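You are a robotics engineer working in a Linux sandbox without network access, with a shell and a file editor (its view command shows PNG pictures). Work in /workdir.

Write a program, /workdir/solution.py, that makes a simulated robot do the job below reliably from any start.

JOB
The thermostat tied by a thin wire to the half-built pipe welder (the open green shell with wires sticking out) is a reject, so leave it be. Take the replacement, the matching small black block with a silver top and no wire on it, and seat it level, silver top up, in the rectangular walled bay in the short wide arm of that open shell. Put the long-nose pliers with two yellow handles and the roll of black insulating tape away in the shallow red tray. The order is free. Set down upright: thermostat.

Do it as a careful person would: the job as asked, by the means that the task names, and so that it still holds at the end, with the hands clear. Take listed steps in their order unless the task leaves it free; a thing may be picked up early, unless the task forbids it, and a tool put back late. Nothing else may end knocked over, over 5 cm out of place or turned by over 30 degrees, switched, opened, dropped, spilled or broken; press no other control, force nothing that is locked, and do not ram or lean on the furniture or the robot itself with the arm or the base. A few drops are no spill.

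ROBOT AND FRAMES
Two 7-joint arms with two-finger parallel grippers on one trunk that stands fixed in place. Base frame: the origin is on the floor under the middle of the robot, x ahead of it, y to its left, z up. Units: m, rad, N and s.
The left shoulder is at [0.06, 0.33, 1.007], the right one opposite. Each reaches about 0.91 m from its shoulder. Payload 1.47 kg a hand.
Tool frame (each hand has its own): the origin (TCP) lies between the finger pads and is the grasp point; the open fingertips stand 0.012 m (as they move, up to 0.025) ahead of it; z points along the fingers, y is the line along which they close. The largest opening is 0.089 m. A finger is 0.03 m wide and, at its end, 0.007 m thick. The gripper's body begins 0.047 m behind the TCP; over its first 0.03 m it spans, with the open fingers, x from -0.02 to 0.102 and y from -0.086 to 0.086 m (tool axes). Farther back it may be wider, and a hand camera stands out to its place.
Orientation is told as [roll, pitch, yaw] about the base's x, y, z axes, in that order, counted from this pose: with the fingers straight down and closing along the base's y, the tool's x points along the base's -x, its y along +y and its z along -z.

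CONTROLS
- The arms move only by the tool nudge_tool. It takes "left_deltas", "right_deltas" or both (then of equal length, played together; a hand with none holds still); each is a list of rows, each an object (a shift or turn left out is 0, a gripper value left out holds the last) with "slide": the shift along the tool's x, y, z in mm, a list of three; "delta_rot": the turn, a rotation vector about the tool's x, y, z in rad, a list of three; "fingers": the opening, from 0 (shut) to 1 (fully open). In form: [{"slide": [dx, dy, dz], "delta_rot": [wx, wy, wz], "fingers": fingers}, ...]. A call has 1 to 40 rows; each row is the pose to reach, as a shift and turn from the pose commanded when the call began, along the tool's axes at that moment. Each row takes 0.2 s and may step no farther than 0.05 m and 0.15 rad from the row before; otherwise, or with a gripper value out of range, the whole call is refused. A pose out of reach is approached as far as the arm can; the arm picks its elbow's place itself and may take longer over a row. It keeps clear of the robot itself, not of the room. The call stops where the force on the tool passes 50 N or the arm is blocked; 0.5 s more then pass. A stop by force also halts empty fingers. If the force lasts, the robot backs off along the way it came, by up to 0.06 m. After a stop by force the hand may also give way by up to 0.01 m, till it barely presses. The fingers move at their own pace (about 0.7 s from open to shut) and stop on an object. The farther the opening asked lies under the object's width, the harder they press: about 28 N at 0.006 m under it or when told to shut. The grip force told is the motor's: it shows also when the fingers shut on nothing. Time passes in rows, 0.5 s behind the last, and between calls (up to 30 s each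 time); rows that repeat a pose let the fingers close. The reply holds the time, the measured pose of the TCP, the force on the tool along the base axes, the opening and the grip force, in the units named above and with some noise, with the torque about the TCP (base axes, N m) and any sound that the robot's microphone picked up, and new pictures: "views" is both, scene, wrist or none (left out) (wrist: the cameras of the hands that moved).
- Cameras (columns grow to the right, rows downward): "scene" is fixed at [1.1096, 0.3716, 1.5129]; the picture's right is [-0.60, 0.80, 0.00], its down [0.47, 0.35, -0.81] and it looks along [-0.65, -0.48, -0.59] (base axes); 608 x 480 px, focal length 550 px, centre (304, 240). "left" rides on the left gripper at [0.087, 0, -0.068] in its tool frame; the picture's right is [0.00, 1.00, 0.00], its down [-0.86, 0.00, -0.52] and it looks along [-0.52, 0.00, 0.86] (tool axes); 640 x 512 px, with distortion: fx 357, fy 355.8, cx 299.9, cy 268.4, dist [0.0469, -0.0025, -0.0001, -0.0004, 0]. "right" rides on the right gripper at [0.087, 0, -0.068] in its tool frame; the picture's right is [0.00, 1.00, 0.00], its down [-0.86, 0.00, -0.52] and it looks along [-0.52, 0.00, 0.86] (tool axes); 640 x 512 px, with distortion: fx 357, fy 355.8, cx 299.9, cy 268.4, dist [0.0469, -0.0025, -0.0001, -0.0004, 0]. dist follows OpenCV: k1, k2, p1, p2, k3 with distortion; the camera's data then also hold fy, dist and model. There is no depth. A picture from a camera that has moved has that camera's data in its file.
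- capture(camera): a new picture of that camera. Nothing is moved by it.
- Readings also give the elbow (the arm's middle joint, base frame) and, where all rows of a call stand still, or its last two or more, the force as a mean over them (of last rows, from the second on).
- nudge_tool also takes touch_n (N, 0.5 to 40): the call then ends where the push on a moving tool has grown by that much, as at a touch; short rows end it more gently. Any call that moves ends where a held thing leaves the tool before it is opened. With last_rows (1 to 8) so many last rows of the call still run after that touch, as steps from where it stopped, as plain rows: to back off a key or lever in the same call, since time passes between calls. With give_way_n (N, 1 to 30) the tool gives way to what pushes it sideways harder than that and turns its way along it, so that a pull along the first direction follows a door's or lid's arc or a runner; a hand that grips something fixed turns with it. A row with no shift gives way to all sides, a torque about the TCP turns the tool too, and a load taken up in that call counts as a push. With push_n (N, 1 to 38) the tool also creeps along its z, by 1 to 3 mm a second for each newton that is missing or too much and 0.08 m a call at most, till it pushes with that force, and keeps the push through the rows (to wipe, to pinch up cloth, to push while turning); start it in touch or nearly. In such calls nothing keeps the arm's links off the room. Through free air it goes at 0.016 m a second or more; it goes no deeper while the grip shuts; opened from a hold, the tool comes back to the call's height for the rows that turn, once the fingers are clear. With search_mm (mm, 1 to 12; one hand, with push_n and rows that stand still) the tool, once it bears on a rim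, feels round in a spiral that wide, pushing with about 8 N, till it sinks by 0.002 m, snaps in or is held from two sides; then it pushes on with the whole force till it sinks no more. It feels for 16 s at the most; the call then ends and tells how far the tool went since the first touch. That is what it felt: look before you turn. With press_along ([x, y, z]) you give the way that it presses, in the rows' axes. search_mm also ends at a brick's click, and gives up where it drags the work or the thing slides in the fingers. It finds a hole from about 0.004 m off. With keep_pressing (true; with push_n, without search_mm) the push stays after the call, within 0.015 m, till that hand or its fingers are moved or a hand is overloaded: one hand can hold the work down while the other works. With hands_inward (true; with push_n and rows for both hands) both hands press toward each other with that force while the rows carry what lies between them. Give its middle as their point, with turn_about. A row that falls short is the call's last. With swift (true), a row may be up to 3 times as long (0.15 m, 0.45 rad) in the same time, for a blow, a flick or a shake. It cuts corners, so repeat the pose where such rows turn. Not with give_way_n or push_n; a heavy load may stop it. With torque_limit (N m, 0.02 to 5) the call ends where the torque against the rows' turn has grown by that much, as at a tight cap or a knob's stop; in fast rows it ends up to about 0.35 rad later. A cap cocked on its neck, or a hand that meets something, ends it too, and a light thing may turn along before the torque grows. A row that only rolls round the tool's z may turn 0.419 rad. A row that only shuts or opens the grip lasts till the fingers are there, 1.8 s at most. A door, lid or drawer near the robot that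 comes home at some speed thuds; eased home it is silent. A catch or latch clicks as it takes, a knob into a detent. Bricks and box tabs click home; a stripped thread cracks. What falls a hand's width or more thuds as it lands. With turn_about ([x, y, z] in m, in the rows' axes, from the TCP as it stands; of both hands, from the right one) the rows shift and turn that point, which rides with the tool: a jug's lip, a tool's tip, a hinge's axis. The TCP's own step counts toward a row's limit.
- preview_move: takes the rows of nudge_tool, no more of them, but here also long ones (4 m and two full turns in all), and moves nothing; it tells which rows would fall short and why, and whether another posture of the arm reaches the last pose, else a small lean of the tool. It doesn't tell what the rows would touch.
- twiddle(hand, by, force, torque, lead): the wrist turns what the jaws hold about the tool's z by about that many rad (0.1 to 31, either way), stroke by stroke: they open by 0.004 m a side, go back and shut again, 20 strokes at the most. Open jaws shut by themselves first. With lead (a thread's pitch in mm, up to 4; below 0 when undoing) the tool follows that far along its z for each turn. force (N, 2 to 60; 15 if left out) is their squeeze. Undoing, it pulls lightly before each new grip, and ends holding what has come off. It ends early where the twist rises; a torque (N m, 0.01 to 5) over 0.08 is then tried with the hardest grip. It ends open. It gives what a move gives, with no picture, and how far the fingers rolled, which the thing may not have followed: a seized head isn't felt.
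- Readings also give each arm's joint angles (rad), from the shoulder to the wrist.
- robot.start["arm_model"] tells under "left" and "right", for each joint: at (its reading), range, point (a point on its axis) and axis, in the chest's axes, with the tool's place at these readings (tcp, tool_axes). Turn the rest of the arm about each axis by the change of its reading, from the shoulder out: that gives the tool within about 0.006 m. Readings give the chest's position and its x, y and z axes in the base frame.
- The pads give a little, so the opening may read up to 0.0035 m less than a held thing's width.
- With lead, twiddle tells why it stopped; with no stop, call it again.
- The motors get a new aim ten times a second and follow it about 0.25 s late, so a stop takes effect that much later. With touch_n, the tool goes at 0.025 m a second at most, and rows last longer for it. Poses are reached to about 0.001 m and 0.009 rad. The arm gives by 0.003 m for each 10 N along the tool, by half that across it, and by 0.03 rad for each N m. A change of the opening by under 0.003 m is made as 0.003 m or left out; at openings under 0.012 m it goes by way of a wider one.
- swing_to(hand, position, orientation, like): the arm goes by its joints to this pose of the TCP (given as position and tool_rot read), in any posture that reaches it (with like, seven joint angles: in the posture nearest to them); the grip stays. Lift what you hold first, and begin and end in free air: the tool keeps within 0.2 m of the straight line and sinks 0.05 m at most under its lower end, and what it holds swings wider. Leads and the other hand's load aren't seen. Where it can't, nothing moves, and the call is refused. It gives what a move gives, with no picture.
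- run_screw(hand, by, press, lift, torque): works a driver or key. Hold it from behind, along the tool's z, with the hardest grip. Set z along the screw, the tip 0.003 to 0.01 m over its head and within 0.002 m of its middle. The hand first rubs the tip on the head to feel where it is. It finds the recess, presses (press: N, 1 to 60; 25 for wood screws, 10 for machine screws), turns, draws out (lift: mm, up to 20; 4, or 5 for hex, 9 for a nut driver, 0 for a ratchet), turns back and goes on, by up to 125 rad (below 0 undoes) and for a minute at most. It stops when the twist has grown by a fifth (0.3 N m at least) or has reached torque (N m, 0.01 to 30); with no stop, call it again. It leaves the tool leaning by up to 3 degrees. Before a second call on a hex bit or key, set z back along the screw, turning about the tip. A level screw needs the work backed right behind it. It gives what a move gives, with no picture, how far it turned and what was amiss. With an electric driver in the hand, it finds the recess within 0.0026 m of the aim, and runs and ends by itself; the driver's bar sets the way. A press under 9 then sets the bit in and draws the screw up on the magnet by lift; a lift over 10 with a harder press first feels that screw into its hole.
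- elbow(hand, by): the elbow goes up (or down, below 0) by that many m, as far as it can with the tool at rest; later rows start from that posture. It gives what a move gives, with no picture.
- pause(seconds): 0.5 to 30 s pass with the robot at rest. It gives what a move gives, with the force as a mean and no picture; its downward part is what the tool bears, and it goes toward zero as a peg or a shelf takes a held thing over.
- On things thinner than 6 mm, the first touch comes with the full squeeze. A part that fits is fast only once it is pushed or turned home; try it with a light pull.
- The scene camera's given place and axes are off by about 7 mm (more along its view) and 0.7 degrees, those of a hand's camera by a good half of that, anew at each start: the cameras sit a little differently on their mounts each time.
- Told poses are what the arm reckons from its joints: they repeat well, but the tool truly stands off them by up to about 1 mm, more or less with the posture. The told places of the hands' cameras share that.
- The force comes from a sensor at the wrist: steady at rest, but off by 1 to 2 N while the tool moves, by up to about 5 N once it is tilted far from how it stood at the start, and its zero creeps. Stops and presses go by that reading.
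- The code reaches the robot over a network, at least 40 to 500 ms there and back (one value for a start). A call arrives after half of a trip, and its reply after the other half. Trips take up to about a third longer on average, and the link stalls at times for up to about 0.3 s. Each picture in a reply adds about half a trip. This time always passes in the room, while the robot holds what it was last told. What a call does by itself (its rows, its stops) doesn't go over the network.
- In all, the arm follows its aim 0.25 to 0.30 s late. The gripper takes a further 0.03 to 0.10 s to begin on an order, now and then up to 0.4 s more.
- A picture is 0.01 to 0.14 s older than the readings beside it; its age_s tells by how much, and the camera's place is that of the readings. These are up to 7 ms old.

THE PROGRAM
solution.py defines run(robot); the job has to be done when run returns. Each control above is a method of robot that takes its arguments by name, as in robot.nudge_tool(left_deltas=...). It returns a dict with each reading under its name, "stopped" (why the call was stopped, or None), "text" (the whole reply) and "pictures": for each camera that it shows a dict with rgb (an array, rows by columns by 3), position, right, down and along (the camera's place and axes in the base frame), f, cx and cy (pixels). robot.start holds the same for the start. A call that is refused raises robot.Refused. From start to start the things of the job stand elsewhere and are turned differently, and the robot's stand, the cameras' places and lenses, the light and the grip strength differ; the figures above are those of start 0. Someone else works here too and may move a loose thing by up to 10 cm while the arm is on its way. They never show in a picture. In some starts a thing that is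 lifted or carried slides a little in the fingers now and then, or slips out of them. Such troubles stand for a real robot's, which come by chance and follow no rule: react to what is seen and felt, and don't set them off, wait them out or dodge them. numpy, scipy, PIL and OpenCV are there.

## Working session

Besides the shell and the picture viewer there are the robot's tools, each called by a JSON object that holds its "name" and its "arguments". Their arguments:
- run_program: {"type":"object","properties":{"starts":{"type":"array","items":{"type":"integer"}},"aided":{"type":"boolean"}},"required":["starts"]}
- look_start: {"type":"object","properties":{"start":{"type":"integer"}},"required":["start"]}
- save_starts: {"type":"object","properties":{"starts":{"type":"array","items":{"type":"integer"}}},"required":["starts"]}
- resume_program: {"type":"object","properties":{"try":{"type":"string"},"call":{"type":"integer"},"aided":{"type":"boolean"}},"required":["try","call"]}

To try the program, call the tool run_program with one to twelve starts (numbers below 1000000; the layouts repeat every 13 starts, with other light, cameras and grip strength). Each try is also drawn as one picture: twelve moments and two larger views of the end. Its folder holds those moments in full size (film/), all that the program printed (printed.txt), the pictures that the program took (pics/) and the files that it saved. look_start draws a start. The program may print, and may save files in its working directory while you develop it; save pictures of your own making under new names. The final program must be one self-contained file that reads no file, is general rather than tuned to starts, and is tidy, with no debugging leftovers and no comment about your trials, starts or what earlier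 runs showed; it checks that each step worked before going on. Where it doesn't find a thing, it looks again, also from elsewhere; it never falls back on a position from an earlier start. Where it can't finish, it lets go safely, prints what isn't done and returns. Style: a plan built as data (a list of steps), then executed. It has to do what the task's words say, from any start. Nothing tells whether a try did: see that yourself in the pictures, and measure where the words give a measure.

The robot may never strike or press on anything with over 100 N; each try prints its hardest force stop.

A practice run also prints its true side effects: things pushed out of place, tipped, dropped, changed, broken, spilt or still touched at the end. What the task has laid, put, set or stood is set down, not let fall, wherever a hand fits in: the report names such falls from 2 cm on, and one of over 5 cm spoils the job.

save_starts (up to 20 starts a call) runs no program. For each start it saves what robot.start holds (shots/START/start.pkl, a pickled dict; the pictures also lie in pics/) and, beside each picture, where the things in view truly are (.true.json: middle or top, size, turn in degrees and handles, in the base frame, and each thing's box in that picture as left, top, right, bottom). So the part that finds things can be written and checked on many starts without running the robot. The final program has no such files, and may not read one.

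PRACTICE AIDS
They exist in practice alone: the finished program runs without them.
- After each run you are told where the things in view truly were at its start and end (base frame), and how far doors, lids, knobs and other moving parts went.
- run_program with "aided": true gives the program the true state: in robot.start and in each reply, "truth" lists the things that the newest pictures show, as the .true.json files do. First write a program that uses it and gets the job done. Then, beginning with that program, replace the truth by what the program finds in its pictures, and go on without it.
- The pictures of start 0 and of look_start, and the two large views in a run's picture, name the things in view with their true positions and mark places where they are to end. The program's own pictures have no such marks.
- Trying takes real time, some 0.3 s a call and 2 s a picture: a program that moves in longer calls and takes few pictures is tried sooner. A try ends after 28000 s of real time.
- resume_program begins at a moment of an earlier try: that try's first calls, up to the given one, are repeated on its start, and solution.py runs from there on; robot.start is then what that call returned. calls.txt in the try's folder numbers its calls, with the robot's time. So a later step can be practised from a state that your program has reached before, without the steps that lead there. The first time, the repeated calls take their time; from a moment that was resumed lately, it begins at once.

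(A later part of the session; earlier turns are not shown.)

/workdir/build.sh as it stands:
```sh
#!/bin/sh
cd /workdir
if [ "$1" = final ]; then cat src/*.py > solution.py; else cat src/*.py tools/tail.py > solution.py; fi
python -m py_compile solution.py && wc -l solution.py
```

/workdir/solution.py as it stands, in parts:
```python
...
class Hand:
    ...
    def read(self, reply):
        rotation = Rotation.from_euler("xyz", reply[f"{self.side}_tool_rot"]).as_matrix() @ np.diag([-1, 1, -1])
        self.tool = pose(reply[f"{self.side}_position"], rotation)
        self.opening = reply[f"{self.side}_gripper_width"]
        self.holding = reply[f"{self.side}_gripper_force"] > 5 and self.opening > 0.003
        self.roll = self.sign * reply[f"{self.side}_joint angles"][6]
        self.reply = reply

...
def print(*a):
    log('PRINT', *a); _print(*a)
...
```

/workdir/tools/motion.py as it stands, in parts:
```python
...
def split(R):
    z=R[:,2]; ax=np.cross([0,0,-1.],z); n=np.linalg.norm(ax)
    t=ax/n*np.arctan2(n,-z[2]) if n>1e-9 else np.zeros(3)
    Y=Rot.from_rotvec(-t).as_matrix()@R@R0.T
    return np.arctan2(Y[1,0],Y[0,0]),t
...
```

View /workdir/runs/046_start1702/film.png

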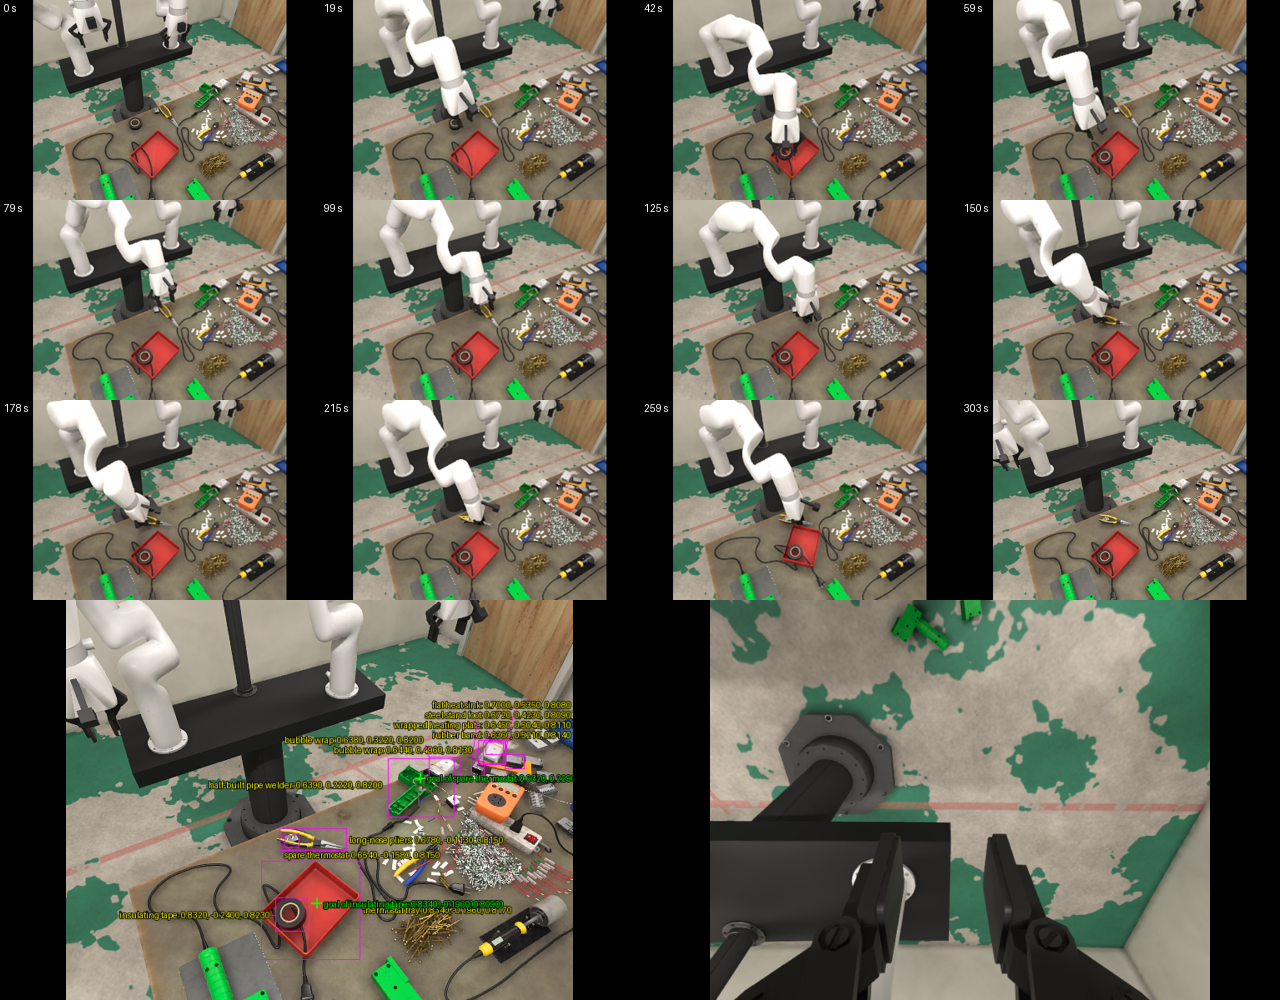

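```bash
cd /workdir && awk '/PLAN pair of pliers/{f=1} f{print} /PRINT/{f=0}' runs/046_start1702/log.txt | cut -c1-230 | head -90
```

```text
PLAN pair of pliers right Tray cost 10.6 pads [-62.    0.    4.5] open 61 lean 27>26 tilt 0>3 start [710.5 -38.9 800.1   0.1   4.5] place [ 857.6 -206.3  805.4    2.9  -34.8] gaps pick 91.0 place 6.4 body 4.2 3.5s
  #23 74.0 nudge r n=6 [0.6372, -0.0449, 0.8812] w 0.0616 0.1 F [0.1, -0.3, -0.4] q [1.0, 0.5, -0.6, 1.9, 0.2, 0.4, 0.4] el 1.242  PIC 
    refit pair of pliers support 0.84 moved [-0.8 -0.7  0.1  0.2  1.3 -3.3] TRUE [0.684, -0.035, 0.805] yaw -176.0 tilt 1 [0.71, -0.042, 0.801]
  #24 75.2 nudge r n=2 [0.6481, -0.0435, 0.8595] w 0.0616 0.0 F [-0.1, 0.2, -0.4] q [1.0, 0.6, -0.6, 1.9, 0.2, 0.4, 0.3] el 1.2287   
  #25 77.5 nudge r n=7 [0.6475, -0.0447, 0.8355] w 0.0616 0.1 F [0.3, 0.1, -0.4] q [1.0, 0.6, -0.5, 1.9, 0.2, 0.3, 0.3] el 1.2199 touch  stopped in row 7 (right hand): the force on the tool changed by as much as was asked; the com
PRINT put the long-nose pliers in the red tray: the fingers met something beside the pair of pliers; looking again
PLAN pair of pliers right Tray cost 11.5 pads [-62.    0.    4.5] open 61 lean 28>26 tilt 1>3 start [710.1 -39.4 803.4   1.1   4.2] place [ 857.1 -204.6  805.1    3.   -34.8] gaps pick 90.4 place 6.6 body 5.0 2.5s
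  #30 93.9 nudge r n=6 [0.6365, -0.0444, 0.8836] w 0.0616 0.1 F [0.2, -0.1, -0.3] q [1.0, 0.5, -0.5, 1.9, -0.0, 0.4, 0.5] el 1.246  PIC 
    refit pair of pliers support 0.83 moved [-0.1  0.2 -0.2  0.3 -3.5  5. ] TRUE [0.684, -0.035, 0.805] yaw -176.0 tilt 1 [0.71, -0.042, 0.801]
  #31 95.2 nudge r n=2 [0.647, -0.043, 0.861] w 0.0616 0.1 F [-0.3, 0.5, 0.0] q [0.9, 0.5, -0.5, 1.9, 0.0, 0.3, 0.5] el 1.2329   
  #32 97.1 nudge r n=6 [0.647, -0.0435, 0.8313] w 0.0616 0.0 F [-0.2, -0.2, 0.0] q [0.9, 0.6, -0.4, 1.9, 0.0, 0.3, 0.5] el 1.2222 touch  
  #33 99.2 nudge r n=7 [0.6475, -0.0442, 0.8265] w 0.0616 0.0 F [0.1, -0.7, 0.7] q [0.9, 0.6, -0.4, 1.9, 0.0, 0.2, 0.5] el 1.2199 touch  stopped in row 7 (right hand): the force on the tool changed by as much as was asked; the com
  #34 100.1 nudge r n=1 [0.6459, -0.0446, 0.8282] w 0.0616 0.0 F [0.1, 0.1, -0.1] q [0.9, 0.6, -0.4, 1.9, 0.0, 0.2, 0.5] el 1.2221   
  #35 101.4 nudge r n=1 [0.646, -0.0426, 0.8301] w 0.0091 27.7 F [-1.4, 1.5, 2.2] q [0.9, 0.6, -0.4, 1.9, 0.0, 0.3, 0.5] el 1.2221   
  #36 102.7 nudge r n=1 [0.646, -0.0443, 0.8283] w 0.0507 0.0 F [-0.5, -0.6, 0.5] q [0.9, 0.6, -0.5, 1.9, 0.0, 0.3, 0.5] el 1.221   
PRINT put the long-nose pliers in the red tray: the fingers did not close on the pair of pliers; looking again
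PLAN pair of pliers right Bench cost 11.8 pads [0.  0.  8.9] open 31 lean 9>15 tilt 26>26 start [706.8 -63.4 804.6  26.4   0.5] place [707.1 -99.4 808.1  25.7  45.5] gaps pick 51.8 place 30.1 body 46.4 3.5s
  #41 118.2 nudge r n=6 [0.6973, -0.061, 0.8819] w 0.0308 0.1 F [0.0, -0.3, 0.0] q [0.6, 0.8, -0.3, 1.2, 0.2, 1.0, 0.3] el 1.1819  PIC 
    refit pair of pliers support 0.78 moved [ 0.7 -0.3 -0.1 -2.3 -3.4 -0.8] TRUE [0.681, -0.055, 0.807] yaw -179.0 tilt 25 [0.707, -0.064, 0.803]
  #42 119.5 nudge r n=2 [0.7024, -0.0623, 0.8569] w 0.0308 0.0 F [0.0, 0.3, -0.2] q [0.6, 0.8, -0.3, 1.2, 0.2, 1.0, 0.3] el 1.171   
  #43 121.4 nudge r n=6 [0.7024, -0.0614, 0.8281] w 0.0308 0.4 F [0.9, 0.9, 1.4] q [0.6, 0.8, -0.3, 1.3, 0.2, 0.9, 0.3] el 1.163 touch  
  #44 122.8 nudge r n=7 [0.7021, -0.0615, 0.8281] w 0.0308 0.1 F [-0.2, -0.2, 1.2] q [0.6, 0.8, -0.3, 1.3, 0.2, 0.9, 0.3] el 1.1629 touch  stopped in row 4 (right hand): the force on the tool changed by as much as was asked; the c
  #45 123.7 nudge r n=1 [0.7022, -0.0614, 0.8281] w 0.0308 0.1 F [0.1, -0.2, 0.5] q [0.6, 0.8, -0.3, 1.3, 0.2, 0.9, 0.3] el 1.1629   
  #46 124.8 nudge r n=1 [0.7022, -0.0611, 0.8284] w 0.0181 27.9 F [0.1, 0.4, 0.5] q [0.6, 0.8, -0.3, 1.3, 0.2, 0.9, 0.3] el 1.1629   
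  #47 126.5 nudge r n=5 [0.702, -0.0616, 0.853] w 0.0181 28.0 F [-0.1, -0.3, -1.7] q [0.6, 0.8, -0.3, 1.2, 0.2, 1.0, 0.3] el 1.1709  PIC 
  #48 129.8 nudge r n=12 [0.7, -0.1029, 0.8543] w 0.0181 27.9 F [-0.3, 1.3, 0.9] q [0.3, 0.7, -0.0, 1.5, 0.2, 0.8, -0.6] el 1.2039   
  #49 131.3 nudge r n=4 [0.6998, -0.1038, 0.8395] w 0.0181 27.9 F [-0.1, 0.2, 0.7] q [0.3, 0.7, -0.0, 1.5, 0.2, 0.7, -0.6] el 1.2002 touch  
  #50 133.3 nudge r n=14 [0.7003, -0.1033, 0.8346] w 0.0181 27.6 F [0.4, -0.1, 0.4] q [0.3, 0.7, -0.0, 1.5, 0.2, 0.7, -0.6] el 1.1979 touch  stopped in row 7 (right hand): the force on the tool changed by as much as was asked; the
SET DOWN pair of pliers off [ 0.2 -1.2  3.1  2.9 -2.1  2. ] tips -7.7
  #51 134.4 nudge r n=1 [0.7001, -0.1033, 0.8345] w 0.0232 0.1 F [0.3, -0.2, 0.1] q [0.3, 0.7, -0.0, 1.5, 0.2, 0.7, -0.6] el 1.199   
  #52 135.9 nudge r n=4 [0.7, -0.1036, 0.8856] w 0.0232 0.0 F [0.3, -0.1, -0.5] q [0.3, 0.6, -0.0, 1.5, 0.2, 0.8, -0.6] el 1.2142   
  #53 138.0 nudge r n=6 [0.7658, -0.2054, 0.9916] w 0.0359 0.1 F [0.1, 0.3, -0.7] q [0.3, 0.6, -0.2, 1.2, 0.2, 1.0, -0.1] el 1.2138  PIC 
    spot tray r=0.03 0.4s 0.99*0.99 [ 835.  -193.3  804.4    2.9   20.2]
    spot pair of pliers r=0.025 0.3s
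    spot tape r=0.025 0.1s 0.97*0.93 [ 831.9 -241.2  807.3    2.7   -0.1]
LOCATED tray [ 835.  -193.3  804.4    2.9   20.2] TRUE [0.835, -0.196, 0.818] yaw 20.0 tilt 2 [0.8, 0.836]
  #54 140.5 nudge r n=5 [0.622, -0.1459, 0.9653] w 0.0359 0.1 F [0.3, 0.1, -0.6] q [0.5, 0.2, -0.2, 1.9, 0.1, 0.8, -0.0] el 1.2819  PIC 
    spot pair of pliers r=0.03 0.2s 0.97*0.75 [704.6 -98.3 800.1   0.2  50.2]
  #55 142.1 nudge r n=3 [0.5758, -0.1078, 0.9655] w 0.0359 0.0 F [0.0, -0.1, -0.3] q [0.6, 0.1, -0.2, 2.0, -0.0, 0.8, 0.1] el 1.2909  PIC 
    aslant pair of pliers support 0.85 at [701.8 -98.3 804.   17.6  50.3] 3.1s TRUE [0.681, -0.116, 0.814] yaw -130.0 tilt 15 [0.702, -0.101, 0.805]
    spot tray r=0.025 0.5s
LOCATED pair of pliers [701.8 -98.3 804.   17.6  50.3] TRUE [0.681, -0.116, 0.814] yaw -130.0 tilt 15 [0.702, -0.101, 0.805]
PLAN pair of pliers right Tray cost 9.0 pads [-62.    0.    4.5] open 61 lean 19>26 tilt 18>3 start [701.8 -98.3 804.   17.6  50.3] place [ 857.1 -204.6  805.5    2.9  -34.8] gaps pick 39.2 place 6.4 body 5.0 2.3s
  #56 150.1 nudge r n=7 [0.6708, -0.1579, 0.8928] w 0.0612 0.0 F [-0.2, -0.5, -0.1] q [0.2, 0.6, -0.0, 1.6, 0.5, 1.0, -0.9] el 1.2282  PIC 
    refit pair of pliers support 0.84 moved [-0.8 -0.2 -0.2  0.4 -3.2  4.6] TRUE [0.681, -0.116, 0.814] yaw -130.0 tilt 15 [0.702, -0.101, 0.805]
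  #57 151.4 nudge r n=2 [0.6774, -0.1538, 0.8697] w 0.0612 0.1 F [-0.3, 0.0, 0.4] q [0.2, 0.6, -0.1, 1.5, 0.6, 1.0, -1.0] el 1.2159   
  #58 153.5 nudge r n=7 [0.6701, -0.1486, 0.8392] w 0.0612 0.2 F [0.1, -0.1, -0.2] q [0.2, 0.6, -0.0, 1.6, 0.6, 0.9, -1.0] el 1.212 touch  
  #59 155.3 nudge r n=6 [0.6699, -0.148, 0.8338] w 0.0612 0.2 F [-0.6, -1.3, 2.8] q [0.2, 0.6, -0.0, 1.6, 0.6, 0.9, -1.0] el 1.211 touch  
  #60 156.3 nudge r n=1 [0.6693, -0.1476, 0.8344] w 0.0612 0.6 F [-0.1, -0.4, 0.8] q [0.2, 0.6, -0.0, 1.6, 0.6, 0.9, -1.0] el 1.211   
  #61 158.1 nudge r n=1 [0.6702, -0.1489, 0.8354] w 0.046 27.2 F [0.3, -1.1, 4.0] q [0.2, 0.6, -0.0, 1.6, 0.6, 0.9, -1.0] el 1.211   
  #62 159.6 nudge r n=1 [0.6702, -0.149, 0.8355] w 0.0507 0.0 F [-0.1, 0.0, -0.2] q [0.2, 0.6, -0.0, 1.6, 0.6, 0.9, -1.0] el 1.211   
PRINT put the long-nose pliers in the red tray: the fingers did not close on the pair of pliers; looking again
PLAN pair of pliers right Tray cost 11.3 pads [-62.    0.    4.5] open 61 lean 19>26 tilt 19>3 start [701.4 -98.  805.4  19.4  50.4] place [ 856.9 -204.6  805.2    2.9  -34.8] gaps pick 39.2 place 6.4 body 5.0 2.3s
  #67 176.3 nudge r n=7 [0.6718, -0.1596, 0.8944] w 0.0608 0.1 F [-0.1, -0.4, -0.5] q [0.3, 0.6, -0.2, 1.5, 0.6, 1.1, -1.0] el 1.223  PIC 
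    refit pair of pliers support 0.82 moved [-0.5 -0.4 -0.4  0.9 -6.7 10.6] TRUE [0.681, -0.116, 0.814] yaw -130.0 tilt 16 [0.702, -0.1, 0.805]
  #68 177.7 nudge r n=2 [0.6788, -0.1557, 0.8694] w 0.0608 0.0 F [-0.2, -0.1, 0.0] q [0.3, 0.6, -0.2, 1.5, 0.6, 1.0, -1.0] el 1.2109   
  #69 179.8 nudge r n=7 [0.6714, -0.1495, 0.8403] w 0.0608 0.0 F [-0.1, -0.3, -0.2] q [0.3, 0.7, -0.1, 1.5, 0.7, 1.0, -1.0] el 1.2071 touch  
  #70 181.7 nudge r n=6 [0.6706, -0.1487, 0.8348] w 0.0612 0.8 F [-0.2, -2.0, 3.3] q [0.3, 0.7, -0.1, 1.6, 0.7, 1.0, -1.0] el 1.206 touch  
  #71 182.6 nudge r n=1 [0.67, -0.1485, 0.8356] w 0.0608 0.1 F [0.1, -1.0, 2.1] q [0.3, 0.7, -0.1, 1.6, 0.7, 1.0, -1.0] el 1.2058   
  #72 184.4 nudge r n=1 [0.6701, -0.1489, 0.8361] w 0.046 27.2 F [1.2, -1.3, 3.3] q [0.3, 0.7, -0.1, 1.6, 0.7, 1.0, -1.0] el 1.207   
  #73 185.5 nudge r n=1 [0.6694, -0.1482, 0.8349] w 0.0507 0.0 F [0.4, -0.6, 2.6] q [0.3, 0.7, -0.1, 1.6, 0.7, 1.0, -1.0] el 1.2071   
PRINT put the long-nose pliers in the red tray: the fingers did not close on the pair of pliers; looking again
PLAN pair of pliers right Bench cost 11.1 pads [0.  0.  9.4] open 31 lean 9>15 tilt 20>18 start [700.2 -97.4 805.5  19.7  50.4] place [700.2 -97.4 806.8  18.5  50.4] gaps pick 28.0 place 30.5 body 51.2 3.8s
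  #78 203.3 nudge r n=7 [0.6993, -0.1013, 0.8808] w 0.0304 0.0 F [0.2, -0.3, -0.1] q [0.5, 0.7, -0.3, 1.3, 0.3, 1.0, -0.7] el 1.191  PIC 
    refit pair of pliers support 0.77 moved [-0.7 -0.4 -0.1  0.8 -3.5 -4.8] TRUE [0.68, -0.115, 0.814] yaw -130.0 tilt 18 [0.701, -0.1, 0.805]
  #79 204.6 nudge r n=2 [0.7013, -0.0982, 0.8558] w 0.0304 0.0 F [0.3, 0.1, -0.2] q [0.5, 0.8, -0.3, 1.3, 0.3, 1.0, -0.7] el 1.1828   
  #80 206.8 nudge r n=6 [0.7013, -0.0985, 0.828] w 0.0304 0.1 F [0.1, 0.2, 0.0] q [0.5, 0.8, -0.3, 1.3, 0.3, 0.9, -0.7] el 1.1752 touch  stopped in row 6 (right hand): the force on the tool changed by as much as was asked; the com
  #81 207.7 nudge r n=1 [0.7013, -0.0985, 0.8281] w 0.0304 0.1 F [-0.1, 0.1, -0.2] q [0.5, 0.8, -0.3, 1.3, 0.3, 0.9, -0.7] el 1.1752   
  #82 208.8 nudge r n=1 [0.7013, -0.0983, 0.8284] w 0.0196 27.9 F [-0.2, 0.7, 0.3] q [0.5, 0.8, -0.3, 1.3, 0.3, 0.9, -0.7] el 1.1752   
  #83 210.5 nudge r n=5 [0.7016, -0.0982, 0.853] w 0.0167 27.7 F [0.2, -0.4, -2.0] q [0.5, 0.8, -0.3, 1.3, 0.3, 1.0, -0.7] el 1.1829  PIC  heard: thud
  #84 211.7 nudge r n=2 [0.7003, -0.1006, 0.8502] w 0.0167 28.0 F [0.0, -0.1, -0.4] q [0.5, 0.7, -0.2, 1.5, 0.4, 0.8, -0.8] el 1.1988   
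  #85 213.2 nudge r n=4 [0.7002, -0.1001, 0.8381] w 0.0167 28.6 F [0.3, -0.2, -0.1] q [0.5, 0.7, -0.2, 1.5, 0.4, 0.8, -0.8] el 1.1949 touch  
  #86 215.1 nudge r n=14 [0.7009, -0.1001, 0.8349] w 0.0167 27.5 F [0.0, -0.3, -0.9] q [0.5, 0.7, -0.2, 1.5, 0.4, 0.8, -0.8] el 1.1931 touch  stopped in row 6 (right hand): the force on the tool changed by as much as was asked; th
SET DOWN pair of pliers off [ 0.2  0.8  5.1 -0.   5.9  0.3] tips -4.4
  #87 216.2 nudge r n=1 [0.7, -0.0998, 0.8349] w 0.0228 0.2 F [0.1, 0.1, -0.1] q [0.5, 0.7, -0.2, 1.5, 0.4, 0.8, -0.8] el 1.195   
  #88 217.7 nudge r n=4 [0.6997, -0.1006, 0.8853] w 0.0224 0.1 F [-0.1, -0.4, -0.8] q [0.5, 0.6, -0.2, 1.5, 0.4, 0.9, -0.8] el 1.2109   
  #89 219.8 nudge r n=7 [0.7653, -0.2066, 0.9921] w 0.0355 0.0 F [-0.2, 0.1, -0.3] q [0.5, 0.7, -0.4, 1.2, 0.3, 1.0, -0.2] el 1.2109  PIC 
    spot tray r=0.03 0.3s 0.98*0.99 [ 834.9 -193.6  804.5    3.    20.3]
    spot pair of pliers r=0.025 0.3s
    spot tape r=0.025 0.1s 0.97*0.94 [ 831.9 -241.6  807.5    2.3   -0.1]
LOCATED tray [ 834.9 -193.6  804.5    3.    20.3] TRUE [0.835, -0.196, 0.818] yaw 20.0 tilt 2 [0.8, 0.836]
  #90 222.4 nudge r n=6 [0.6179, -0.1473, 0.965] w 0.0355 0.0 F [-0.2, 0.0, -0.7] q [0.7, 0.2, -0.4, 1.9, 0.1, 0.8, -0.1] el 1.2829  PIC 
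    spot pair of pliers r=0.03 0.1s 0.99*0.64 [700.4 -92.4 800.2   0.2  55. ]
  #91 224.0 nudge r n=3 [0.5687, -0.113, 0.9653] w 0.0355 0.0 F [-0.1, -0.3, -0.6] q [0.8, 0.1, -0.4, 2.0, 0.0, 0.7, 0.1] el 1.2941  PIC 
    aslant pair of pliers support 0.89 at [699.  -94.8 808.8  10.3  53.3] 3.2s TRUE [0.678, -0.113, 0.815] yaw -127.0 tilt 9 [0.7, -0.097, 0.807]
    spot tray r=0.025 0.6s
LOCATED pair of pliers [699.  -94.8 808.8  10.3  53.3] TRUE [0.678, -0.113, 0.815] yaw -127.0 tilt 9 [0.7, -0.097, 0.807]
PRINT put the long-nose pliers in the red tray False
```

```bash
cd /workdir && ./build.sh final && awk 'length > 120 {print FILENAME": "FNR": "length}' solution.py; python -m pyflakes solution.py 2>&1 | head; python - <<'E'
import ast,re,collections
s=open('solution.py').read(); t=ast.parse(s)
names=set()
for n in ast.walk(t):
    if isinstance(n,(ast.FunctionDef,ast.ClassDef)): names.add(n.name)
    if isinstance(n,ast.Name) and isinstance(n.ctx,ast.Store): names.add(n.id)
    if isinstance(n,ast.Attribute) and isinstance(n.ctx,ast.Store): names.add(n.attr)
    if isinstance(n,ast.alias): names.add((n.asname or n.name).split('.')[0])
c=collections.Counter(re.findall(r'[A-Za-z_]\w*',s))
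print([n for n in names if c[n]<2])
for f in ast.walk(t):
    if isinstance(f,ast.FunctionDef):
        used={n.id for n in ast.walk(f) if isinstance(n,ast.Name)}
        un=[a.arg for a in f.args.args if a.arg not in used and a.arg!='self']
        if un: print(f.name,un)
E
grep -n -i -E 'open\(|truth|debug|trial|start [0-9]|earlier run' solution.py; sed -n 1,40p solution.py
```

```text
1742 solution.py
python3.13: No module named pyflakes
['run']
shell_outline ['_']
pliers_outline ['_']
tape_outline ['_']
gauge ['place', 'known']
places ['hand', 'room', 'kind']
places ['hand']
"""Seat the spare thermostat in the pipe welder's bay; put pliers and tape in the red tray.

Things are found by matching their shapes in the hand cameras' pictures. Grasps and places
are chosen by checking the gripper's shape and the arm's reach against what was seen.
Lengths are in m and angles in rad; a pose is a 4 x 4 matrix in the base frame.
"""
from dataclasses import dataclass, replace
from itertools import product

import cv2
import numpy as np
from scipy.spatial.transform import Rotation

MM = 0.001
BENCH = 0.800                               # height of the bench top
UP = np.array([0.0, 0.0, 1.0])


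class Trouble(Exception):
    """A step did not work; the text says why."""


# ---------------------------------------------------------------- poses

def turn(vector):
    return Rotation.from_rotvec(vector).as_matrix()


def pose(position=(0, 0, 0), rotation=None):
    matrix = np.tile(np.eye(4), (*np.shape(position)[:-1], 1, 1))
    matrix[..., :3, 3] = position
    if rotation is not None:
        matrix[..., :3, :3] = rotation
    return matrix


def flat_pose(x, y, z, yaw):
    return pose((x, y, z), turn(yaw * UP))
```

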